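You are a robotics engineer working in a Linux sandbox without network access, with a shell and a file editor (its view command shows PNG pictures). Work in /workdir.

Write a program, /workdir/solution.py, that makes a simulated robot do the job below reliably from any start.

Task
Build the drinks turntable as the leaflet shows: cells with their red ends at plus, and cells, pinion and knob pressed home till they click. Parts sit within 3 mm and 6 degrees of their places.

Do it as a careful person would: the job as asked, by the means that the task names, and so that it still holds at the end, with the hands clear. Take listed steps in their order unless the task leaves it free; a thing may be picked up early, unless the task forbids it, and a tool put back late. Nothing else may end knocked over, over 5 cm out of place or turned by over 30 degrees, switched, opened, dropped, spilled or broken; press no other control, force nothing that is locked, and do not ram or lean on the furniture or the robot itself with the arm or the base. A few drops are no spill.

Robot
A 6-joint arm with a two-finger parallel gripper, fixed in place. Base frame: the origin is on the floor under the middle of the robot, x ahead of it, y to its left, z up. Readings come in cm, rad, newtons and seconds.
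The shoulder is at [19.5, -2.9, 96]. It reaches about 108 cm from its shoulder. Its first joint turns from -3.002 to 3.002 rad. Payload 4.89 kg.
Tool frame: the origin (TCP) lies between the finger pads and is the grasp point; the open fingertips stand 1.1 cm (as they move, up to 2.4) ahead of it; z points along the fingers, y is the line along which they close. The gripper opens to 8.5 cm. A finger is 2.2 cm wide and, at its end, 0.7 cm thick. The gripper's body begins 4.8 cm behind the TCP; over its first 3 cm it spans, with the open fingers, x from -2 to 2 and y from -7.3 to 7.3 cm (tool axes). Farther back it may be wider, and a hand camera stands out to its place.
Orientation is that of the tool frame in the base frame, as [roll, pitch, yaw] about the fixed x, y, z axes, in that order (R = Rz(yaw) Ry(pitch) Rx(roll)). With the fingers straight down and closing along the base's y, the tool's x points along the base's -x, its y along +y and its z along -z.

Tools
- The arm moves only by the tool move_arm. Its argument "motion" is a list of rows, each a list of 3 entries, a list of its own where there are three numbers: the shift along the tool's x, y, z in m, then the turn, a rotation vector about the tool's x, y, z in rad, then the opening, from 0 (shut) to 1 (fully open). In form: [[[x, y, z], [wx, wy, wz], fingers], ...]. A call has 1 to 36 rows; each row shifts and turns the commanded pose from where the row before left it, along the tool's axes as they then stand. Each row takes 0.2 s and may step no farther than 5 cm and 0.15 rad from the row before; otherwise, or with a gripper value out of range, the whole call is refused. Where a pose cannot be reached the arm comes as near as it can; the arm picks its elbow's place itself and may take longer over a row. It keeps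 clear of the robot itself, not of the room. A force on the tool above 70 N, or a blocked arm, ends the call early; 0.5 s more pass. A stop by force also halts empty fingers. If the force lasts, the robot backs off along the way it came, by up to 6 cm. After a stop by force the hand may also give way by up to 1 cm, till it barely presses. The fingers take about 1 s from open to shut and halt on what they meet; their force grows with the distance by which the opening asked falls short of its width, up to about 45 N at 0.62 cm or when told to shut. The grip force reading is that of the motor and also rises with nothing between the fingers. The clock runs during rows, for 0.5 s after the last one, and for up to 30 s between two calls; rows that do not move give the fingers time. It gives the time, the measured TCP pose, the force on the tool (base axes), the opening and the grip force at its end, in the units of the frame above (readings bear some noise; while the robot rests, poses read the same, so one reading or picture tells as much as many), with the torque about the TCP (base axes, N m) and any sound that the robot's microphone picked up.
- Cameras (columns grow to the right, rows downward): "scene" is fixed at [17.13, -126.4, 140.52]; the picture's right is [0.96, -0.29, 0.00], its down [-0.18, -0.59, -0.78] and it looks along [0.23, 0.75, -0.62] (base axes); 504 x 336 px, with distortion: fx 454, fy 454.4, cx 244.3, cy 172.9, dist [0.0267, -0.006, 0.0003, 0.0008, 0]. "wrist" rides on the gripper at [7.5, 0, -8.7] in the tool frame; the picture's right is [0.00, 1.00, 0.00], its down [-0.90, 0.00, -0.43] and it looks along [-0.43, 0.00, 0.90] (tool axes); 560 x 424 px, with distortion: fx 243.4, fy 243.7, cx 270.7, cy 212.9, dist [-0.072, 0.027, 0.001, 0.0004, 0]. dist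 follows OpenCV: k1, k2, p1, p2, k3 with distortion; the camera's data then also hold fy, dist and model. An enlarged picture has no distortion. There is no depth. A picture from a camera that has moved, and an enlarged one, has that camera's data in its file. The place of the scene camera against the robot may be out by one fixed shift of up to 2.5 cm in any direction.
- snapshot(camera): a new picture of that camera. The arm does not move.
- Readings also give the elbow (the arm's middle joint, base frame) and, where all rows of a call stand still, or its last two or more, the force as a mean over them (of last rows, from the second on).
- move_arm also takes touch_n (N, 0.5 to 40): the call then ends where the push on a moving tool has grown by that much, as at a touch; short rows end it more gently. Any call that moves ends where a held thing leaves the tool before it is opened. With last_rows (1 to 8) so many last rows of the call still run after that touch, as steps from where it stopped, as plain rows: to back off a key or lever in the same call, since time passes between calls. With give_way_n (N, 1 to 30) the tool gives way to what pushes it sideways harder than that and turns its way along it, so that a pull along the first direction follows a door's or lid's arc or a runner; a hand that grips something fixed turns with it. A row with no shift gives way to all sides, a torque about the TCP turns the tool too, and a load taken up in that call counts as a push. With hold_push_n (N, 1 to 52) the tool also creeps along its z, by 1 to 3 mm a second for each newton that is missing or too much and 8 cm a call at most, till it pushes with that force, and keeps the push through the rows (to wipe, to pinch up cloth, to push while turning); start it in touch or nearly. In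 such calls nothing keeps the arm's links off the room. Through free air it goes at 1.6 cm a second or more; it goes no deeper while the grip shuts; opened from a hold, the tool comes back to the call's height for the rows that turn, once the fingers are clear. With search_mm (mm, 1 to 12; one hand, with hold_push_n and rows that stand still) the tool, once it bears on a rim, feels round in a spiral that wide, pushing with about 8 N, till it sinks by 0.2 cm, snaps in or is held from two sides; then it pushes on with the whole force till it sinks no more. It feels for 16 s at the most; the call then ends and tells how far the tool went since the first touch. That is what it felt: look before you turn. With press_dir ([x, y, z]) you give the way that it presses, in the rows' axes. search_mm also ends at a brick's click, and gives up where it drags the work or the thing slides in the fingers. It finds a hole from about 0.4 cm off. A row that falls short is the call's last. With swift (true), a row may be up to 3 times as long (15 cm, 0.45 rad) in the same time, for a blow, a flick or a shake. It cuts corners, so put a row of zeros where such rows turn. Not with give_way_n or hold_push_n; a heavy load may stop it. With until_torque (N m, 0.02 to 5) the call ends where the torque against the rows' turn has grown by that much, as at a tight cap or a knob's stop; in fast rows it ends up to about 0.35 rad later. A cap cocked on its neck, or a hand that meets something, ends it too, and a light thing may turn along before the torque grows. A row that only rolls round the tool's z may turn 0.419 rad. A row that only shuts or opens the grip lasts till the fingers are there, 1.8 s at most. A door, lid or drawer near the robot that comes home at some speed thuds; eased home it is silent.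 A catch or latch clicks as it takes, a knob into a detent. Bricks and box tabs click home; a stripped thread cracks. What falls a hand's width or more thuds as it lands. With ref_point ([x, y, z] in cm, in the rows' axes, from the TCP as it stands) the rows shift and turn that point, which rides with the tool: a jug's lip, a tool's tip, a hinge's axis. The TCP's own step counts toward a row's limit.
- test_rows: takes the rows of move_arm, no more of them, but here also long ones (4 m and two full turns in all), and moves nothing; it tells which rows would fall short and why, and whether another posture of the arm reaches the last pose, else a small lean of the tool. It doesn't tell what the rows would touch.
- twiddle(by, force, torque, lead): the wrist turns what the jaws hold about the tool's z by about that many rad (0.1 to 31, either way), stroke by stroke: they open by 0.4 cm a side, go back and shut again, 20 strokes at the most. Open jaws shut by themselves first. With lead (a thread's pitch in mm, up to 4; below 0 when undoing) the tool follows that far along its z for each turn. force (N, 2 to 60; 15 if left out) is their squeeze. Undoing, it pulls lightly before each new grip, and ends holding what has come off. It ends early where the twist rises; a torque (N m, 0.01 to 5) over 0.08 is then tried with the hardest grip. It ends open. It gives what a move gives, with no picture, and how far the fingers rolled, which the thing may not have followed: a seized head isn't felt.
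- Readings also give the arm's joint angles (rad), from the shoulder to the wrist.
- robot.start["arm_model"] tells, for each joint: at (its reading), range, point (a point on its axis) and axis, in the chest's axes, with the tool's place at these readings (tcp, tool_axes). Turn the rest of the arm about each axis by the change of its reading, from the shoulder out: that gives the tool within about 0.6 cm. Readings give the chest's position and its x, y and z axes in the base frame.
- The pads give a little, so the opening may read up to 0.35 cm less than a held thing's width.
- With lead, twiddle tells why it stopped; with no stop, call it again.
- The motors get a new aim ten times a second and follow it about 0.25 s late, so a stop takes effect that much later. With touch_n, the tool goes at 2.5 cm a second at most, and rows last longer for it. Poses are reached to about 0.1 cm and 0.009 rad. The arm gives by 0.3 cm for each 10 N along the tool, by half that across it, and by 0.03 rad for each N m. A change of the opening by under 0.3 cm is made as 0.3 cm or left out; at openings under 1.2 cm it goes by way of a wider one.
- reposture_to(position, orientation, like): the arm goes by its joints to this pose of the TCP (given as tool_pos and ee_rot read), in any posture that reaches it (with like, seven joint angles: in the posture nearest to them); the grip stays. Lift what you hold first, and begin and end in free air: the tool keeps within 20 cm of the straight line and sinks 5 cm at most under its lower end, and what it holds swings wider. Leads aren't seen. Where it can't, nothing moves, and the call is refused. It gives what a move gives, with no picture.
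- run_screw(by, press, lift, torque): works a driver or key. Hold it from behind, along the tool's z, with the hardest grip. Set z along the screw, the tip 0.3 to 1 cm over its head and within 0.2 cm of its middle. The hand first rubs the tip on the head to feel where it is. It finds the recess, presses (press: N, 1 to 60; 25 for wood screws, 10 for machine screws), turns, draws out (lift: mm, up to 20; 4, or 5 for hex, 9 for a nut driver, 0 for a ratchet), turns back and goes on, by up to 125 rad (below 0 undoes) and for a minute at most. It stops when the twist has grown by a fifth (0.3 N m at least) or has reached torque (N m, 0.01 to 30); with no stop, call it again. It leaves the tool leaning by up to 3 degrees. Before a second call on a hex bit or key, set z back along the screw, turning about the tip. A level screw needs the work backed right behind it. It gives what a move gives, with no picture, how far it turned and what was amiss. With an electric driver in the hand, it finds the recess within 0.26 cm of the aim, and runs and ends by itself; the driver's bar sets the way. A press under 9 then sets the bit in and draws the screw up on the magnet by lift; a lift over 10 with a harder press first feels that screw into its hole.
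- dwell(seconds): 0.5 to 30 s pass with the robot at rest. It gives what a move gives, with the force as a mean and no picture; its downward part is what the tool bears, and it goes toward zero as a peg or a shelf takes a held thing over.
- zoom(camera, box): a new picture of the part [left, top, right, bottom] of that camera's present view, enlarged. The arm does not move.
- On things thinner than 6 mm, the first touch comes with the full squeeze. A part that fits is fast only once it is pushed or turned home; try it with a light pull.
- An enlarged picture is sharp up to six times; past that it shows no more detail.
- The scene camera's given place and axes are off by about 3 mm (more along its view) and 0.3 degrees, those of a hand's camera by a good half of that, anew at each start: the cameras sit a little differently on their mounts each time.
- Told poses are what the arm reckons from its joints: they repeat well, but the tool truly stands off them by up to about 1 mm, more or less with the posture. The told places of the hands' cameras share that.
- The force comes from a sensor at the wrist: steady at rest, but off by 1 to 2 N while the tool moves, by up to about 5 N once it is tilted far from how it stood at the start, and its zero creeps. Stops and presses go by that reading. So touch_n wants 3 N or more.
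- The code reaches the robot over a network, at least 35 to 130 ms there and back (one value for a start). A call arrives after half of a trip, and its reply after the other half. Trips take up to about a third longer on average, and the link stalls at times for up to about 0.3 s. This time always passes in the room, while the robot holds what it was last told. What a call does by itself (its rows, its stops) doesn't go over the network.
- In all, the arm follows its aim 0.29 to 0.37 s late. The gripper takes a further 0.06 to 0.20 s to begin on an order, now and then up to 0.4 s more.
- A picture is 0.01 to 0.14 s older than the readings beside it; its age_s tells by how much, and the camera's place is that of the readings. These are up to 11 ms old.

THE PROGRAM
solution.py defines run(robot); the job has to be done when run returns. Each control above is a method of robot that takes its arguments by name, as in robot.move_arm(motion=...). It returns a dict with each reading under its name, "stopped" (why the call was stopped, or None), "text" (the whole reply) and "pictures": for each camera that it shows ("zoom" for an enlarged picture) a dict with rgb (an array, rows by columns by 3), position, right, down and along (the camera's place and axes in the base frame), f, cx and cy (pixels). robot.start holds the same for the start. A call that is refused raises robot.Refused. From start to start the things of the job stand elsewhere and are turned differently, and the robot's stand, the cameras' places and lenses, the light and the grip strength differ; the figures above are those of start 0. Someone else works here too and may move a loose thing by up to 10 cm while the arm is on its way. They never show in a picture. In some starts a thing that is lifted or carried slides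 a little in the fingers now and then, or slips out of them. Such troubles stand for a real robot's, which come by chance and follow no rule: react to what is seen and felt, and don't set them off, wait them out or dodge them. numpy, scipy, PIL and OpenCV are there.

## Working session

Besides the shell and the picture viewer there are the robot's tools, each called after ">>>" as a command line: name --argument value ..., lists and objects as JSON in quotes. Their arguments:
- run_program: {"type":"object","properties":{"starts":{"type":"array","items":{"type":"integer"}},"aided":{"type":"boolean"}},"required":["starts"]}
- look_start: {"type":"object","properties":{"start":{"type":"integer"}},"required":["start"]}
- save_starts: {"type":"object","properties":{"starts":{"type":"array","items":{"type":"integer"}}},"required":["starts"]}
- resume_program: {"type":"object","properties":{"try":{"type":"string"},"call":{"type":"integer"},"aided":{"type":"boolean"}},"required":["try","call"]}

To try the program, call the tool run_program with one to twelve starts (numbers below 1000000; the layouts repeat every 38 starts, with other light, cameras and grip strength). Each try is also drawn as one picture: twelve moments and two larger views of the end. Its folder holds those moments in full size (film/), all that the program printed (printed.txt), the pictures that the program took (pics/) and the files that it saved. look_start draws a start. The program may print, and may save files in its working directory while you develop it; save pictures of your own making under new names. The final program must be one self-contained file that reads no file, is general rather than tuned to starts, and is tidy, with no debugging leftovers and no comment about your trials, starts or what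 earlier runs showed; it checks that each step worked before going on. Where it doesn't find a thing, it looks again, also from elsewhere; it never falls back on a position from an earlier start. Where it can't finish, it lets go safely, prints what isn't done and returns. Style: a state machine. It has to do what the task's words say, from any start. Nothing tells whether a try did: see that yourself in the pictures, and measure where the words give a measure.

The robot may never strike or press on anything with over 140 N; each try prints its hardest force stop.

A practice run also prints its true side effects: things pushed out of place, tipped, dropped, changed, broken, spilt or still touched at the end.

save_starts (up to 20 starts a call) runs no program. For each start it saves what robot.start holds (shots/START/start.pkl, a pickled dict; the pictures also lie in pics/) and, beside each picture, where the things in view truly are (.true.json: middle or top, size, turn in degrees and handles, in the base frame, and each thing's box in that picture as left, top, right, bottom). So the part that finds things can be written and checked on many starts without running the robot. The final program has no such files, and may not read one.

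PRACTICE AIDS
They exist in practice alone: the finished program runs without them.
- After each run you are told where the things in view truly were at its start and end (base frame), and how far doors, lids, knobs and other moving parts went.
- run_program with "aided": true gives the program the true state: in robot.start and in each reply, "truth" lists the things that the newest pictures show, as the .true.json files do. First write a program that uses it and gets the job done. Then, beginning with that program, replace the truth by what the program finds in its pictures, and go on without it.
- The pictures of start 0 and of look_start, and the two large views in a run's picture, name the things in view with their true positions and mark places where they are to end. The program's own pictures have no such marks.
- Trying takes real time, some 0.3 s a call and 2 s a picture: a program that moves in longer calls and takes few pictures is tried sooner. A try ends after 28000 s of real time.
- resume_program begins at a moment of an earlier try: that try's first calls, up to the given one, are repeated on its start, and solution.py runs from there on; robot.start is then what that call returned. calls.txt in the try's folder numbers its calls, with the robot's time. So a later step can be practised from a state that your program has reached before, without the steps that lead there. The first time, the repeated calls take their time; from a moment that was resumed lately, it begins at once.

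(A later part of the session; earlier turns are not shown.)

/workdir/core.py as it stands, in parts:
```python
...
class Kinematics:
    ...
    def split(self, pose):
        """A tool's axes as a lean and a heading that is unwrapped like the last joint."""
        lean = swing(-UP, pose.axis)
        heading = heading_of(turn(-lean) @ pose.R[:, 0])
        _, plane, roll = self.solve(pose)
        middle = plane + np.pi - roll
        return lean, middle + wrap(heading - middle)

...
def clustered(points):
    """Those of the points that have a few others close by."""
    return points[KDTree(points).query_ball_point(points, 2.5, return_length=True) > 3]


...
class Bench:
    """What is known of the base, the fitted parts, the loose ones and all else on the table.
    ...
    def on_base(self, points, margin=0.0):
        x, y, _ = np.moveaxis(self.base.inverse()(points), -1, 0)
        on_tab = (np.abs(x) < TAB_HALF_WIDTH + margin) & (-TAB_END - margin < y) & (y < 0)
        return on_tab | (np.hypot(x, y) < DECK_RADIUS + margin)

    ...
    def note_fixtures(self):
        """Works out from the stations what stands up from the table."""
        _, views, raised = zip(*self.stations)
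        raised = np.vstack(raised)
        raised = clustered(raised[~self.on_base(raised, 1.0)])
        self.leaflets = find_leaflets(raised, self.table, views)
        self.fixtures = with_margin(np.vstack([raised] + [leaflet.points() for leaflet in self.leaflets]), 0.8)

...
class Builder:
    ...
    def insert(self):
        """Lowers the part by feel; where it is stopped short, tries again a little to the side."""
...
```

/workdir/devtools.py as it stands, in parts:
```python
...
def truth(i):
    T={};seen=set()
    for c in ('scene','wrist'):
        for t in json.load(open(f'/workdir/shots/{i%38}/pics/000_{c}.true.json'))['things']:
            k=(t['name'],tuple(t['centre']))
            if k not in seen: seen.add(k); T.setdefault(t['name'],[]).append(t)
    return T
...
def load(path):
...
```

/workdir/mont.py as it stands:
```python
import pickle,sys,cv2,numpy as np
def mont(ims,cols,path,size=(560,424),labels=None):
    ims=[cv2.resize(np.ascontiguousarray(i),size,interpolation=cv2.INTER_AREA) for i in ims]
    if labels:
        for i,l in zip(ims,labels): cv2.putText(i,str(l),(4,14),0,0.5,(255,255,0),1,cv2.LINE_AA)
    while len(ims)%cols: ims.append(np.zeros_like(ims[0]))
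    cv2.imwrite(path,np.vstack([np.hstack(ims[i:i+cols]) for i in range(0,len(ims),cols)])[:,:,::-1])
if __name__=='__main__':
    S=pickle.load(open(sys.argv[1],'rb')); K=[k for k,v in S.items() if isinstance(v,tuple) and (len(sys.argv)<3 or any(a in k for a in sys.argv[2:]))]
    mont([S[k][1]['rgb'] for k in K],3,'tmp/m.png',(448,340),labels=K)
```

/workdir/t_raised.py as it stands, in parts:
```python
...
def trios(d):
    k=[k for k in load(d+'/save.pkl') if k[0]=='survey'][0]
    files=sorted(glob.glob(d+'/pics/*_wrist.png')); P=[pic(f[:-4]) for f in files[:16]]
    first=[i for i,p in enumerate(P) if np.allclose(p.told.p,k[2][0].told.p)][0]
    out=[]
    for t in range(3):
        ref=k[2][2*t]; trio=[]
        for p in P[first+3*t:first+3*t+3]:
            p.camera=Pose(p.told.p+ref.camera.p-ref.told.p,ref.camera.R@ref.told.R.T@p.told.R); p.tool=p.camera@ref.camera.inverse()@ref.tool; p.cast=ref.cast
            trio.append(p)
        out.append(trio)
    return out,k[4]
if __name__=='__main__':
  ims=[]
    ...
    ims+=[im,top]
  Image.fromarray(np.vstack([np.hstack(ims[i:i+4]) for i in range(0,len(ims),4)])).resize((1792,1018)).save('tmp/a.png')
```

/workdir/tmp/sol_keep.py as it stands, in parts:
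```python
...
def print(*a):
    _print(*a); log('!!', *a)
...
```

>>> run_program --starts '[16,21,22,24,26,34,27,28]'

```text
start 16: the program ran to its end; ended at 1017 s after 710 calls; force stops 0; side effects: none; picture: runs/025_start16/film.png
truly, at the start (base frame, cm): turntable base middle [43.6, -63.1, 76.4], turned -97.0 degrees; large gear middle [27.1, -57.9, 75.2], turned -81.0 degrees; blue gear middle [26.2, -34.7, 75.0], turned -174.0 degrees; orange roller middle [32.9, -43.0, 75.5], turned 166.0 degrees; orange roller middle [38.2, -44.3, 75.5], turned -14.0 degrees; orange roller middle [43.7, -45.7, 75.5], turned 166.0 degrees; orange roller middle [49.2, -47.0, 75.5], turned 166.0 degrees; turntable platter middle [47.7, -85.8, 75.6], turned 5.0 degrees; brass pinion middle [23.2, -48.0, 75.0], turned 17.0 degrees; speed knob middle [31.1, -81.4, 75.0], turned 160.0 degrees; battery cell middle [37.6, -33.9, 75.2], turned -164.0 degrees; battery cell middle [68.3, -39.4, 74.7], turned -28.0 degrees; parts board middle [41.9, -41.1, 74.3], turned -104.0 degrees
truly, at the end (base frame, cm): turntable base middle [43.6, -63.1, 76.4], turned -97.0 degrees; turntable platter middle [46.2, -63.3, 79.4], turned 5.0 degrees; speed knob middle [34.3, -61.9, 77.8], turned -155.0 degrees; parts board middle [41.9, -41.1, 74.3], turned -104.0 degrees; leaflet middle [73.6, -72.9, 87.3], turned -78.0 degrees
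truly, parts that move: carton inner wall turns from 90 (shut) to 0 (open) degrees: 0 at the start, 0 to 0 on the way, 0 at the end; carton wall top turns from 90 (shut) to 0 (open) degrees: 0 at the start, 0 to 0 on the way, 0 at the end; carton front wall turns from 90 (shut) to 0 (open) degrees: -0 at the start, -0 to -0 on the way, -0 at the end; carton right front ear turns from 90 (shut) to 0 (open) degrees: 0 at the start, 0 to 0 on the way, 0 at the end; carton left front ear turns from 90 (shut) to 0 (open) degrees: 0 at the start, 0 to 0 on the way, 0 at the end
cell: there is no room or reach to take it
cell: it is not where it was looked for
cell: there is no room or reach to take it
cell: it is not where it was looked for
cell: there is no room or reach to take it
cell: it is not where it was looked for
cell: there is no room or reach to take it
cell: it is not where it was looked for
cell: there is no room or reach to take it
cell: it is not where it was looked for
The turntable is built.

start 21: the program ran to its end; ended at 793 s after 575 calls; force stops 0; side effects: none; picture: runs/025_start21/film.png
truly, at the start (base frame, cm): turntable base middle [45.0, 65.0, 76.4], turned 9.0 degrees; large gear middle [27.4, 44.3, 75.2], turned 169.0 degrees; blue gear middle [66.5, 44.5, 75.0], turned 112.0 degrees; orange roller middle [30.3, 52.5, 75.5], turned -90.0 degrees; orange roller middle [30.3, 58.0, 75.5], turned 90.0 degrees; orange roller middle [30.2, 63.7, 75.5], turned -90.0 degrees; orange roller middle [30.2, 69.3, 75.5], turned -90.0 degrees; turntable platter middle [71.3, 59.9, 75.6], turned -92.0 degrees; brass pinion middle [39.0, 43.7, 75.0], turned -104.0 degrees; speed knob middle [49.6, 46.8, 75.0], turned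 118.0 degrees; battery cell middle [21.3, 55.3, 75.4], turned 121.0 degrees; battery cell middle [18.5, 60.2, 75.1], turned -166.0 degrees; parts board middle [26.2, 60.8, 74.3], turned 0.0 degrees
truly, at the end (base frame, cm): turntable base middle [45.0, 65.0, 76.4], turned 9.0 degrees; turntable platter middle [44.7, 67.6, 79.4], turned -91.0 degrees; speed knob middle [46.5, 55.7, 77.8], turned 178.0 degrees; parts board middle [26.3, 60.9, 74.3], turned 0.0 degrees; leaflet middle [54.7, 94.6, 87.3], turned 10.0 degrees
truly, parts that move: carton inner wall turns from 90 (shut) to 0 (open) degrees: 0 at the start, 0 to 0 on the way, 0 at the end; carton wall top turns from 90 (shut) to 0 (open) degrees: 0 at the start, 0 to 0 on the way, 0 at the end; carton left front ear turns from 90 (shut) to 0 (open) degrees: 0 at the start, 0 to 0 on the way, -0 at the end; carton front wall turns from 90 (shut) to 0 (open) degrees: -0 at the start, -0 to -0 on the way, -0 at the end; carton right front ear turns from 90 (shut) to 0 (open) degrees: 0 at the start, 0 to 0 on the way, -0 at the end
large gear: it no longer lies where it was seen
The turntable is built.

start 22: the program ran to its end; ended at 233 s after 143 calls; force stops 23, the hardest at 182 N; side effects: tt cell1 is still touched; picture: runs/025_start22/film.png
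truly, at the start (base frame, cm): turntable base middle [43.9, -64.5, 76.4], turned -90.0 degrees; large gear middle [29.6, -40.0, 75.2], turned 31.0 degrees; blue gear middle [26.6, -60.2, 75.0], turned -136.0 degrees; orange roller middle [37.2, -49.0, 75.5], turned -180.0 degrees; orange roller middle [42.6, -49.0, 75.5], turned 0.0 degrees; orange roller middle [48.4, -49.0, 75.5], turned -180.0 degrees; orange roller middle [54.0, -49.0, 75.5], turned -180.0 degrees; turntable platter middle [47.6, -88.7, 75.6], turned 166.0 degrees; brass pinion middle [23.1, -66.7, 75.0], turned -11.0 degrees; speed knob middle [25.7, -76.4, 75.0], turned -11.0 degrees; battery cell middle [40.0, -36.9, 74.7], turned 176.0 degrees; battery cell middle [59.4, -39.1, 74.7], turned 129.0 degrees
truly, at the end (base frame, cm): turntable base middle [43.9, -64.5, 76.4], turned -90.0 degrees; large gear middle [29.6, -40.0, 75.2], turned 31.0 degrees; blue gear middle [26.6, -60.2, 75.0], turned -136.0 degrees; orange roller middle [36.9, -48.1, 75.5], turned 177.0 degrees; orange roller middle [42.3, -48.4, 75.5], turned -2.0 degrees; orange roller middle [48.1, -48.6, 75.5], turned 178.0 degrees; orange roller middle [53.7, -48.8, 75.5], turned 178.0 degrees; turntable platter middle [47.6, -88.7, 75.6], turned 166.0 degrees; brass pinion middle [23.1, -66.7, 75.0], turned -11.0 degrees; speed knob middle [25.7, -76.4, 75.0], turned -11.0 degrees; battery cell middle [51.2, -64.5, 78.0], turned -90.0 degrees; battery cell middle [81.1, -42.8, 110.7], turned 7.0 degrees
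truly, parts that move: carton inner wall turns from 90 (shut) to 0 (open) degrees: 0 at the start, 0 to 0 on the way, 0 at the end; carton wall top turns from 90 (shut) to 0 (open) degrees: 0 at the start, 0 to 0 on the way, 0 at the end; carton front wall turns from 90 (shut) to 0 (open) degrees: -0 at the start, -0 to -0 on the way, -0 at the end; carton right front ear turns from 90 (shut) to 0 (open) degrees: 0 at the start, 0 to 0 on the way, 0 at the end
t of its aim
cell: stopped in row 10: the force on the tool passed its limit at 96 N (the readings are from after the stop); the commanded pose is now the measured one
cell: the arm fell short of its aim
cell: stopped in row 10: the force on the tool passed its limit at 123 N (the readings are from after the stop); the commanded pose is now the measured one
cell: stopped in row 1: the force on the tool passed its limit at 86 N (the readings are from after the stop); the commanded pose is now the measured one
cell: stopped in row 11: the force on the tool passed its limit at 70 N (the readings are from after the stop); the commanded pose is now the measured one
cell: stopped in row 1: the force on the tool passed its limit at 136 N (the readings are from after the stop); the commanded pose is now the measured one
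cell: stopped in row 1: the force on the tool passed its limit at 70 N (the readings are from after the stop); the commanded pose is now the measured one
cell: stopped in row 6: the force on the tool passed its limit at 128 N (the readings are from after the stop); the commanded pose is now the measured one
cell: stopped in row 1: the force on the tool passed its limit at 121 N (the readings are from after the stop); the commanded pose is now the measured one
cell: the arm fell short of its aim
cell: stopped in row 11: the force on the tool passed its limit at 70 N (the readings are from after the stop); the commanded pose is now the measured one
cell: stopped in row 1: the force on the tool passed its limit at 80 N (the readings are from after the stop); the commanded pose is now the measured one
cell: stopped in row 9: the force on the tool passed its limit at 94 N (the readings are from after the stop); the commanded pose is now the measured one
cell: stopped in row 1: the force on the tool passed its limit at 70 N (the readings are from after the stop); the commanded pose is now the measured one
cell: stopped in row 9: the force on the tool passed its limit at 163 N (the readings are from after the stop); the commanded pose is now the measured one
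cell: stopped in row 1: the force on the tool passed its limit at 128 N (the readings are from after the stop); the commanded pose is now the measured one
cell: stopped in row 1: the force on the tool passed its limit at 70 N (the readings are from after the stop); the commanded pose is now the measured one
Not fitted: cell, pinion, blue gear, large gear, roller, roller, roller, roller, platter, knob

start 24: the program ran to its end; ended at 834 s after 457 calls; force stops 0; side effects: none; picture: runs/025_start24/film.png
truly, at the start (base frame, cm): turntable base middle [46.5, -60.1, 76.4], turned -88.0 degrees; large gear middle [26.6, -40.7, 75.2], turned 7.0 degrees; blue gear middle [30.7, -56.7, 75.0], turned -3.0 degrees; orange roller middle [35.8, -45.2, 75.5], turned 178.0 degrees; orange roller middle [41.2, -45.4, 75.5], turned -2.0 degrees; orange roller middle [47.0, -45.5, 75.5], turned 178.0 degrees; orange roller middle [52.6, -45.7, 75.5], turned 178.0 degrees; turntable platter middle [43.7, -85.1, 75.6], turned 13.0 degrees; brass pinion middle [26.1, -46.7, 75.0], turned -110.0 degrees; speed knob middle [23.8, -70.8, 75.0], turned 104.0 degrees; battery cell middle [51.1, -32.3, 74.7], turned 180.0 degrees; battery cell middle [65.5, -37.2, 74.7], turned 9.0 degrees; parts board middle [44.2, -41.4, 74.3], turned -92.0 degrees
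truly, at the end (base frame, cm): turntable base middle [46.5, -60.1, 76.4], turned -88.0 degrees; large gear middle [26.6, -40.7, 75.2], turned 7.0 degrees; blue gear middle [30.7, -56.7, 75.0], turned -3.0 degrees; orange roller middle [35.8, -45.2, 75.5], turned 178.0 degrees; orange roller middle [41.2, -45.4, 75.5], turned -2.0 degrees; orange roller middle [47.0, -45.5, 75.5], turned 178.0 degrees; orange roller middle [52.6, -45.7, 75.5], turned 178.0 degrees; turntable platter middle [43.7, -85.1, 75.6], turned 13.0 degrees; brass pinion middle [26.1, -46.7, 75.0], turned -110.0 degrees; speed knob middle [23.8, -70.8, 75.0], turned 104.0 degrees; battery cell middle [53.8, -59.9, 77.9], turned -88.0 degrees; battery cell middle [65.5, -37.2, 74.7], turned 9.0 degrees; leaflet middle [71.9, -62.5, 87.3], turned -90.0 degrees; leaflet middle [71.9, -5.5, 87.3], turned -90.0 degrees; parts board middle [44.2, -41.4, 74.3], turned -92.0 degrees; yellow tin middle [54.5, -11.5, 75.3], turned -90.0 degrees
truly, parts that move: carton inner wall turns from 90 (shut) to 0 (open) degrees: 0 at the start, 0 to 0 on the way, 0 at the end; carton wall top turns from 90 (shut) to 0 (open) degrees: 0 at the start, 0 to 0 on the way, 0 at the end; carton right front ear turns from 90 (shut) to 0 (open) degrees: 0 at the start, 0 to 0 on the way, 0 at the end; carton front wall turns from 90 (shut) to 0 (open) degrees: -0 at the start, -0 to -0 on the way, -0 at the end; carton left front ear turns from 90 (shut) to 0 (open) degrees: 0 at the start, 0 to 0 on the way, 0 at the end
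cell: there is no room or reach to take it
cell: it is not where it was looked for
cell: there is no room or reach to take it
cell: it is not where it was looked for
cell: there is no room or reach to take it
cell: it is not where it was looked for
cell: there is no room or reach to take it
cell: it is not where it was looked for
cell: there is no room or reach to take it
cell: it is not where it was looked for
cell: there is no room or reach to take it
cell: it is not where it was looked for
cell: there is no room or reach to take it
cell: it is not where it was looked for
cell: there is no room or reach to take it
cell: it is not where it was looked for
cell: there is no room or reach to take it
cell: it is not where it was looked for
cell: there is no room or reach to take it
cell: it is not where it was looked for
cell: there is no room or reach to take it
cell: it is not where it was looked for
cell: there is no room or reach to take it
cell: it is not where it was looked for
cell: there is no room or reach to take it
Not fitted: cell, pinion, blue gear, large gear, roller, roller, roller, roller, platter, knob

start 26: the program ran to its end; ended at 712 s after 554 calls; force stops 0; side effects: none; picture: runs/025_start26/film.png
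truly, at the start (base frame, cm): turntable base middle [46.9, -66.4, 76.4], turned -90.0 degrees; large gear middle [28.3, -58.9, 75.2], turned -102.0 degrees; blue gear middle [26.1, -44.3, 75.0], turned 115.0 degrees; orange roller middle [38.7, -51.5, 75.5], turned -180.0 degrees; orange roller middle [44.2, -51.5, 75.5], turned 0.0 degrees; orange roller middle [49.9, -51.4, 75.5], turned -180.0 degrees; orange roller middle [55.5, -51.4, 75.5], turned -180.0 degrees; turntable platter middle [46.0, -90.9, 75.6], turned -135.0 degrees; brass pinion middle [25.0, -74.1, 75.0], turned 0.0 degrees; speed knob middle [29.6, -81.4, 75.0], turned 175.0 degrees; battery cell middle [40.0, -41.5, 75.2], turned -156.0 degrees; battery cell middle [46.6, -43.4, 75.2], turned -107.0 degrees; carton inner wall middle [36.5, -27.9, 74.1], turned to 0.0 degrees (shut 90.0, open 0.0); carton wall top middle [36.5, -25.7, 74.1], turned to 0.0 degrees (shut 90.0, open 0.0); carton front wall middle [36.5, -23.5, 74.1], turned to -0.0 degrees (shut 90.0, open 0.0); carton left front ear middle [26.5, -23.6, 74.1], turned to 0.0 degrees (shut 90.0, open 0.0)
truly, at the end (base frame, cm): turntable base middle [46.9, -66.4, 76.4], turned -90.0 degrees; turntable platter middle [49.5, -66.5, 79.4], turned -134.0 degrees; speed knob middle [37.5, -66.4, 77.8], turned -124.0 degrees; parts board middle [47.1, -47.4, 74.3], turned -90.0 degrees; leaflet middle [73.9, -70.0, 87.3], turned -83.0 degrees
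truly, parts that move: carton inner wall turns from 90 (shut) to 0 (open) degrees: 0 at the start, 0 to 0 on the way, 0 at the end; carton wall top turns from 90 (shut) to 0 (open) degrees: 0 at the start, 0 to 0 on the way, 0 at the end; carton front wall turns from 90 (shut) to 0 (open) degrees: -0 at the start, -0 to -0 on the way, -0 at the end; carton left front ear turns from 90 (shut) to 0 (open) degrees: 0 at the start, 0 to 0 on the way, 0 at the end; carton right front ear turns from 90 (shut) to 0 (open) degrees: 0 at the start, 0 to 0 on the way, 0 at the end
The turntable is built.

start 34: the program ran to its end; ended at 703 s after 543 calls; force stops 0; side effects: none; picture: runs/025_start34/film.png
truly, at the start (base frame, cm): turntable base middle [58.4, -60.3, 76.4], turned -89.0 degrees; large gear middle [35.1, -55.8, 75.2], turned 138.0 degrees; blue gear middle [36.2, -38.7, 75.0], turned 45.0 degrees; orange roller middle [46.6, -46.8, 75.5], turned -180.0 degrees; orange roller middle [52.0, -46.8, 75.5], turned 0.0 degrees; orange roller middle [57.8, -46.8, 75.5], turned -180.0 degrees; orange roller middle [63.4, -46.7, 75.5], turned -180.0 degrees; turntable platter middle [51.1, -81.3, 75.6], turned 177.0 degrees; brass pinion middle [38.1, -47.4, 75.0], turned 66.0 degrees; speed knob middle [43.0, -65.0, 75.0], turned -37.0 degrees; battery cell middle [49.5, -31.8, 74.7], turned -135.0 degrees; battery cell middle [65.2, -30.0, 74.7], turned -102.0 degrees
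truly, at the end (base frame, cm): turntable base middle [58.4, -60.3, 76.4], turned -89.0 degrees; turntable platter middle [61.1, -60.2, 79.4], turned 176.0 degrees; speed knob middle [49.0, -60.5, 77.8], turned 8.0 degrees; parts board middle [54.8, -42.8, 74.3], turned -90.0 degrees; leaflet middle [81.9, -62.5, 87.3], turned -90.0 degrees
truly, parts that move: carton inner wall turns from 90 (shut) to 0 (open) degrees: 0 at the start, 0 to 0 on the way, 0 at the end; carton wall top turns from 90 (shut) to 0 (open) degrees: 0 at the start, 0 to 0 on the way, 0 at the end; carton front wall turns from 90 (shut) to 0 (open) degrees: -0 at the start, -0 to -0 on the way, -0 at the end; carton right front ear turns from 90 (shut) to 0 (open) degrees: 0 at the start, 0 to 0 on the way, 0 at the end; carton left front ear turns from 90 (shut) to 0 (open) degrees: 0 at the start, 0 to 0 on the way, 0 at the end
pinion: it no longer lies where it was seen
The turntable is built.

start 27: the program ran to its end; ended at 1046 s after 712 calls; force stops 0; side effects: none; picture: runs/025_start27/film.png
truly, at the start (base frame, cm): turntable base middle [56.4, -62.7, 76.4], turned -77.0 degrees; large gear middle [39.3, -46.5, 75.2], turned -62.0 degrees; blue gear middle [33.3, -56.2, 75.0], turned 31.0 degrees; orange roller middle [48.6, -47.0, 75.5], turned -175.0 degrees; orange roller middle [54.0, -46.5, 75.5], turned 5.0 degrees; orange roller middle [59.7, -45.9, 75.5], turned -175.0 degrees; orange roller middle [65.3, -45.4, 75.5], turned -175.0 degrees; turntable platter middle [58.4, -86.2, 75.6], turned -12.0 degrees; brass pinion middle [38.0, -61.2, 75.0], turned 145.0 degrees; speed knob middle [39.4, -65.8, 75.0], turned 120.0 degrees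; battery cell middle [53.4, -39.4, 75.3], turned 33.0 degrees; battery cell middle [72.1, -45.1, 74.7], turned -90.0 degrees; carton right front ear middle [56.5, -18.6, 74.1], turned to 0.0 degrees (shut 90.0, open 0.0); yellow tin middle [64.5, -11.5, 75.3], turned -90.0 degrees; carton right side middle [56.6, -9.1, 74.1], turned to 0.0 degrees (shut 90.0, open 0.0); carton front wall middle [46.5, -18.5, 74.1], turned to -0.0 degrees (shut 90.0, open 0.0)
truly, at the end (base frame, cm): turntable base middle [56.4, -62.7, 76.4], turned -77.0 degrees; turntable platter middle [59.0, -62.1, 79.4], turned -13.0 degrees; speed knob middle [47.3, -64.8, 77.8], turned 165.0 degrees; parts board middle [56.5, -42.2, 74.3], turned -85.0 degrees; leaflet middle [85.1, -69.5, 87.3], turned -82.0 degrees; snow drawer middle [60.0, -105.5, 76.6], turned -90.0 degrees; snow screen middle [42.2, -105.5, 75.1], turned -90.0 degrees
truly, parts that move: carton right front ear turns from 90 (shut) to 0 (open) degrees: 0 at the start, 0 to 0 on the way, 0 at the end; carton right side turns from 90 (shut) to 0 (open) degrees: 0 at the start, 0 to 0 on the way, 0 at the end; carton front wall turns from 90 (shut) to 0 (open) degrees: -0 at the start, -0 to -0 on the way, -0 at the end; carton inner wall turns from 90 (shut) to 0 (open) degrees: 0 at the start, 0 to 0 on the way, 0 at the end; carton wall top turns from 90 (shut) to 0 (open) degrees: 0 at the start, 0 to 0 on the way, 0 at the end; carton left front ear turns from 90 (shut) to 0 (open) degrees: 0 at the start, 0 to 0 on the way, 0 at the end
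cell: there is no room or reach to take it
cell: it is not where it was looked for
cell: there is no room or reach to take it
cell: it is not where it was looked for
cell: there is no room or reach to take it
cell: it is not where it was looked for
cell: there is no room or reach to take it
cell: it is not where it was looked for
cell: there is no room or reach to take it
cell: it is not where it was looked for
pinion: stopped in row 7: the held thing left the tool; the commanded pose is now the measured one
The turntable is built.

start 28: the program ran to its end; ended at 791 s after 591 calls; force stops 0; side effects: none; picture: runs/025_start28/film.png
truly, at the start (base frame, cm): turntable base middle [54.7, -58.1, 76.4], turned -95.0 degrees; large gear middle [38.0, -30.6, 75.2], turned -135.0 degrees; blue gear middle [34.5, -42.1, 75.0], turned -112.0 degrees; orange roller middle [49.4, -41.4, 75.5], turned -170.0 degrees; orange roller middle [54.8, -40.4, 75.5], turned 10.0 degrees; orange roller middle [60.4, -39.4, 75.5], turned -170.0 degrees; orange roller middle [65.9, -38.4, 75.5], turned -170.0 degrees; turntable platter middle [48.5, -82.1, 75.6], turned -62.0 degrees; brass pinion middle [34.6, -54.4, 75.0], turned 60.0 degrees; speed knob middle [38.8, -59.3, 75.0], turned 19.0 degrees; battery cell middle [40.1, -40.1, 74.7], turned -52.0 degrees; battery cell middle [59.3, -34.5, 75.3], turned -152.0 degrees; yellow tin middle [64.5, -6.5, 75.3], turned -90.0 degrees; carton right side middle [56.6, -4.1, 74.1], turned to 0.0 degrees (shut 90.0, open 0.0); leaflet middle [81.9, -0.5, 87.3], turned -90.0 degrees; purple flask middle [64.5, 7.0, 75.3], turned 0.0 degrees
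truly, at the end (base frame, cm): turntable base middle [54.7, -58.1, 76.4], turned -95.0 degrees; turntable platter middle [57.4, -58.4, 79.4], turned -64.0 degrees; speed knob middle [45.3, -57.2, 77.8], turned 63.0 degrees; parts board middle [56.9, -36.0, 74.3], turned -80.0 degrees; leaflet middle [82.9, -50.1, 87.3], turned -83.0 degrees
truly, parts that move: carton right side turns from 90 (shut) to 0 (open) degrees: 0 at the start, 0 to 0 on the way, 0 at the end; carton inner wall turns from 90 (shut) to 0 (open) degrees: 0 at the start, 0 to 0 on the way, 0 at the end; carton wall top turns from 90 (shut) to 0 (open) degrees: 0 at the start, 0 to 0 on the way, 0 at the end; carton front wall turns from 90 (shut) to 0 (open) degrees: -0 at the start, -0 to -0 on the way, -0 at the end; carton left front ear turns from 90 (shut) to 0 (open) degrees: 0 at the start, 0 to 0 on the way, 0 at the end; carton right front ear turns from 90 (shut) to 0 (open) degrees: 0 at the start, 0 to 0 on the way, 0 at the end
large gear: stopped in row 9: the held thing left the tool; the commanded pose is now the measured one
The turntable is built.
```

```bash
cd /workdir && grep -v ' gap ' runs/025_start22/log.txt | cut -c1-330 | sed -n 1,60p
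```

```text
   0.0 state FIND_BASE
   4.6 outline [ 46.4 -64.7  76.8] 0.89
   7.6 outline [ 46.4 -64.6  76.8] 1.0
  10.5 marks 1.0 116 [-0.01 -0.03  0.02]
  10.5 state CALIBRATE
  12.4 marks 1.0 116 [ 0. -0. -0.]
  14.9 marks 1.0 116 [-0.    0.01  0.06]
  20.6 marks 1.0 116 [ 0.38  0.11 -0.05]
  28.8 marks 0.98 106 [-0.29  0.25  0.  ]
  34.1 marks 1.0 116 [-0.07 -0.32 -0.05]
  34.1 calibrated [ 46.52 -64.52  76.92] -90.0 [ 7.55  0.14 -8.8 ] 0.39
  34.1 state SURVEY
  56.8 survey 1 74 [('cell', 0.82), ('cell', 0.79), ('pinion', 0.87), ('blue gear', 0.84), ('large gear', 0.87), ('roller', 0.69), ('roller', 0.68), ('roller', 0.67), ('roller', 0.65), ('platter', 0.77), ('knob', 0.91)]
  56.8 state FIND_PART
  66.1 identify cell [ 40.1 -36.9  75.1] 0.87 1 [ 40.05 -36.92  74.64] 0.79 172
  66.1 state GRASP
  66.1 grasp 0.34 (array([ 40. , -36.9,  76.8]), array([ 0., -0., -1.]), 2.75)
  72.7 hover [ 40.02 -36.93  74.79] 0.9 [ 40.02 -36.93  74.79] [-0.998  0.063  0.022] 1.0
  81.2 down False [0.01 0.01 0.16]
  82.7 grip 1.43 38.5
  84.8 state CARRY
  90.0 confirm [-0.03  -0.021  0.   ] 0.93 59
  90.0 state INSERT
  90.0 in hand [-0.05  -0.023  2.232] [-1.     0.002  0.002] was [-0.018 -0.07   2.166] 0.82 130
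  96.1 entry [ 0.   -0.01  1.55] [ 0. -0. -1.]
 111.6 inserted -0.01 True
 114.4 state CHECK
 117.0 marks 1.0 116 [0.04 0.01 0.01]
 119.4 slanted [-0.    0.04  0.  ] 0.99
 119.4 seated cell [-0.03  4.69  1.15] miss 0.11 tilt 0.4 0.96 333
 119.4 state FIND_PART
 127.9 round [ 59.1 -39.3  74.1] [([61.2, -41.1], -92), ([61.8, -10.9], -90), ([63.7, -75.7], -78)] [('pinion', 0.87), ('blue gear', 0.84), ('platter', 0.77), ('knob', 0.91), ('large gear', 0.63), ('roller', 0.63), ('cell', 0.78), ('roller', 0.54), ('roller', 0.49), ('roller', 0.46)]
 135.8 identify cell [ 59.5 -39.1  75.2] 0.91 1 [ 59.37 -39.13  74.65] 0.81 172
 135.8 state GRASP
 135.8 grasp inf None
 135.8 grasp 1.39 (array([ 57.5, -36.8,  76.8]), array([ 0.09, -0.12, -0.99]), np.float64(2.754))
 142.6 hover [ 59.38 -39.13  74.79] 0.75 [ 59.38 -39.12  74.79] [-0.622  0.783 -0.004] 0.99
 149.8 down False [-0.02 -0.02  0.08]
 151.6 grip 1.43 38.8
 153.7 !! cell: it has to be laid down anew
 153.7 state SET_DOWN
 163.0 !! cell: stopped in row 36: the force on the tool passed its limit at 149 N (the readings are from after the stop); the commanded pose is now the measured one
 163.0 state RECOVER
 163.9 !! cell: stopped in row 1: the force on the tool passed its limit at 120 N (the readings are from after the stop); the commanded pose is now the measured one
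 163.9 state RECOVER
 164.7 !! cell: stopped in row 1: the force on the tool passed its limit at 70 N (the readings are from after the stop); the commanded pose is now the measured one
 164.7 state RECOVER
 167.3 state SET_DOWN
 169.2 !! cell: stopped in row 6: the force on the tool passed its limit at 149 N (the readings are from after the stop); the commanded pose is now the measured one
 169.2 state RECOVER
 169.9 !! cell: stopped in row 1: the force on the tool passed its limit at 141 N (the readings are from after the stop); the commanded pose is now the measured one
 169.9 state RECOVER
 172.5 state SET_DOWN
 175.4 !! cell: stopped in row 11: the force on the tool passed its limit at 105 N (the readings are from after the stop); the commanded pose is now the measured one
 175.4 state RECOVER
 177.1 !! cell: the arm fell short of its aim
 177.1 state RECOVER
 179.7 state SET_DOWN
 181.6 !! cell: stopped in row 6: the force on the tool passed its limit at 182 N (the readings are from after the stop); the commanded pose is now the measured one
 181.6 state RECOVER
```

View /workdir/runs/025_start22/film.png

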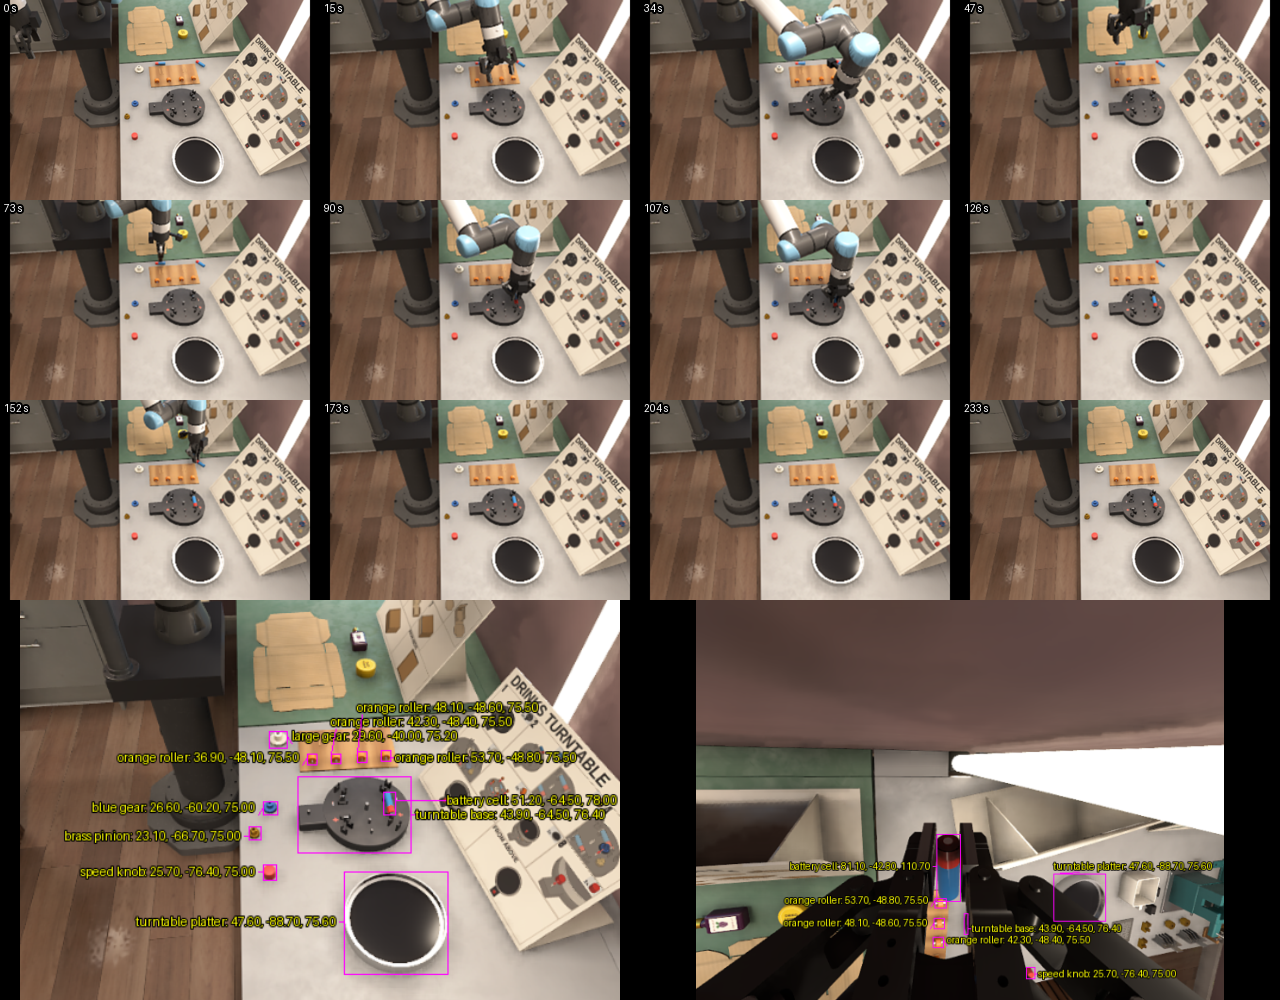

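```bash
cd /workdir && for s in 16 21 24 26 27 28 34; do echo == $s; grep -E ' round | survey ' runs/025_start$s/log.txt | sed -E "s/\[\('.*//" | cut -c1-200 | head -7; done; cat > t_fix.py <<'E'
import sys,glob,time; sys.path.insert(0,'/workdir')
import core; core.log=core.keep=lambda *a:None
from devtools import *
def replay(d):
    b=Bench(); out=[]
    for k in load(d+'/save.pkl'):
        if k[0]=='survey':
            b.base=k[4]; b.stations=[(v.camera.p,v,r) for v,r in zip(k[2][::2],k[3])]; b.leaflets=[]
        elif k[0]=='round': b.stations.append((k[2][0].camera.p,k[2][0],k[3]))
        else: continue
        b.note_fixtures(); out.append((k[0],copy.copy(b),np.vstack([s[2] for s in b.stations])))
    return out
def top(b,P,i):
    im=np.full((420,420,3),255,np.uint8); B=b.base
    q=lambda p:(int(170+(p[0]-B.p[0])*4),int(240-(p[1]-B.p[1])*4))
    cv2.circle(im,q(B.p),36,(0,0,0),1)
    for p in P: cv2.circle(im,q(p),0,(160,160,160),-1)
    for l in b.leaflets:
        cv2.polylines(im,[np.array([q(l.frame(c)) for c in ([-21,0,0],[21,0,0],[21,31.5,0],[-21,31.5,0])])],True,(0,160,0),1)
    for p in clustered(P[~b.on_base(P,1.0)]): cv2.circle(im,q(p),1,(255,0,int(min(255,(p[2]-74)*10))),-1)
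    for t in truth(i).get('battery cell',[]): cv2.circle(im,q(t['centre']),5,(0,0,255),1)
    cv2.putText(im,str(i),(5,20),0,0.7,(0,0,0))
    return im
if __name__=='__main__':
    ims=[]
    for d in sorted(glob.glob('runs/%s_*'%sys.argv[1])):
        i=int(d.split('start')[1]); R=replay(d)
        print(i,[[(*l.frame.p[:2].round(1).tolist(),round(np.degrees(l.frame.heading))) for l in b.leaflets] for _,b,_ in R][:12])
        k=max([n for n,r in enumerate(R[:4]) if r[0]=='round']+[0]); ims.append(top(*R[k][1:],i))
    while len(ims)%4: ims.append(0*ims[0])
    Image.fromarray(np.vstack([np.hstack(ims[i:i+4]) for i in range(0,len(ims),4)])).save('tmp/a.png')
E
python3 t_fix.py 025 >/dev/null
```

```text
== 16
  58.9 survey 2 68 
 135.4 round [ 68.  -39.8  74. ] [([64.0, -75.5], -77), ([62.2, -33.1], -89), ([79.3, -65.7], -102)] 
 158.7 round [ 27.1 -34.2  74. ] [([64.0, -75.5], -77), ([62.3, -33.1], -88), ([79.3, -65.7], -102)] 
 187.1 survey 2 70 
 203.0 round [ 68.  -39.8  74. ] [([60.8, -33.5], -94), ([63.9, -75.5], -77)] 
 245.0 survey 1 66 
 261.3 round [ 68.2 -39.6  74. ] [([63.8, -75.4], -77), ([62.3, -33.1], -88)] 
== 21
  57.8 survey 1 72 
  71.8 round [18.5 60.2 74.1] [([56.7, 84.7], 10), ([-6.0, 81.6], 1)] 
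 156.0 round [21.5 55.2 74.1] [([56.8, 84.8], 10), ([-6.0, 81.6], 0)] 
 279.3 round [66.1 44.6 74.1] [([56.6, 84.7], 10), ([-6.0, 81.6], 0)] 
 353.9 round [27.4 44.3 74.1] [([56.6, 84.7], 10), ([-6.1, 81.6], 0)] 
 531.2 round [30.3 69.  74.1] [([56.8, 84.7], 10), ([-6.1, 81.7], 1)] 
 651.1 round [71.5 59.8 74.1] [([56.5, 84.7], 10), ([-5.8, 81.8], 1)] 
== 24
  58.1 survey 1 66 
  71.2 round [ 51.1 -32.3  74.1] [([61.7, -62.7], -90), ([61.8, -20.1], -90)] 
 147.5 round [ 65.5 -36.9  74.1] [([61.7, -62.3], -91), ([62.1, -21.0], -90)] 
 187.8 survey 2 57 
 203.4 round [ 65.6 -37.2  74.1] [([62.0, -34.0], -90), ([62.1, -62.8], -90), ([61.6, -20.5], -92)] 
 246.9 survey 1 54 
 262.6 round [ 65.5 -36.9  74.1] [([62.0, -62.4], -90), ([62.2, -20.8], -90)] 
== 26
  56.2 survey 2 61 
 177.7 round [ 25.1 -73.8  74. ] [([63.9, -71.5], -84), ([61.8, -37.8], -91)] 
 243.3 round [ 26.4 -44.2  74. ] [([63.9, -71.5], -84), ([61.8, -37.8], -91)] 
 307.2 round [ 28.2 -58.8  74. ] [([64.0, -71.2], -84), ([61.8, -37.8], -91)] 
 474.4 round [ 55.4 -51.5  74. ] [([64.0, -71.2], -84), ([62.1, -39.1], -90)] 
 585.7 round [ 45.9 -91.   74. ] [([64.1, -71.5], -83), ([62.1, -39.1], -90)] 
== 27
  57.5 survey 1 76 
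 130.4 round [ 71.6 -44.9  74.1] [([75.3, -71.1], -82), ([72.3, -33.5], -88)] 
 172.6 survey 2 67 
 188.1 round [ 71.6 -45.1  74.1] [([72.9, -47.8], -87), ([71.8, -5.7], -90), ([75.1, -70.9], -82)] 
 232.3 survey 1 76 
 247.1 round [ 71.6 -44.9  74.1] [([75.3, -71.0], -82), ([72.4, -33.0], -88)] 
 273.1 round [ 34.2 -55.7  74.1] [([75.3, -70.9], -82), ([72.4, -33.0], -88)] 
== 28
  56.8 survey 1 73 
 125.3 round [ 59.5 -34.3  74. ] [([72.8, -51.4], -83), ([71.9, -8.1], -88)] 
 192.3 round [ 34.6 -53.9  74. ] [([72.8, -51.3], -83), ([72.1, -17.6], -88)] 
 343.4 round [ 37.9 -30.5  74. ] [([72.8, -51.3], -83), ([71.7, -1.2], -88)] 
 381.7 round [ 47.8 -44.8  74. ] [([72.8, -51.3], -83), ([71.9, -8.7], -88)] 
 661.2 round [ 48.5 -82.1  74. ] [([72.8, -51.2], -83), ([71.9, -8.7], -88)] 
== 34
  55.9 survey 2 58 
  69.0 round [ 64.8 -29.8  74.1] [([72.0, -62.4], -90), ([72.0, -5.6], -90)] 
 198.7 round [ 38.1 -47.4  74.1] [([72.0, -62.8], -90), ([72.0, -5.6], -90)] 
 569.2 round [ 50.8 -81.4  74.1] [([71.9, -62.4], -90), ([72.0, -5.6], -90)] 
 646.3 round [ 42.8 -65.   74.1] [([72.0, -62.4], -90), ([72.0, -5.9], -90)] []
```

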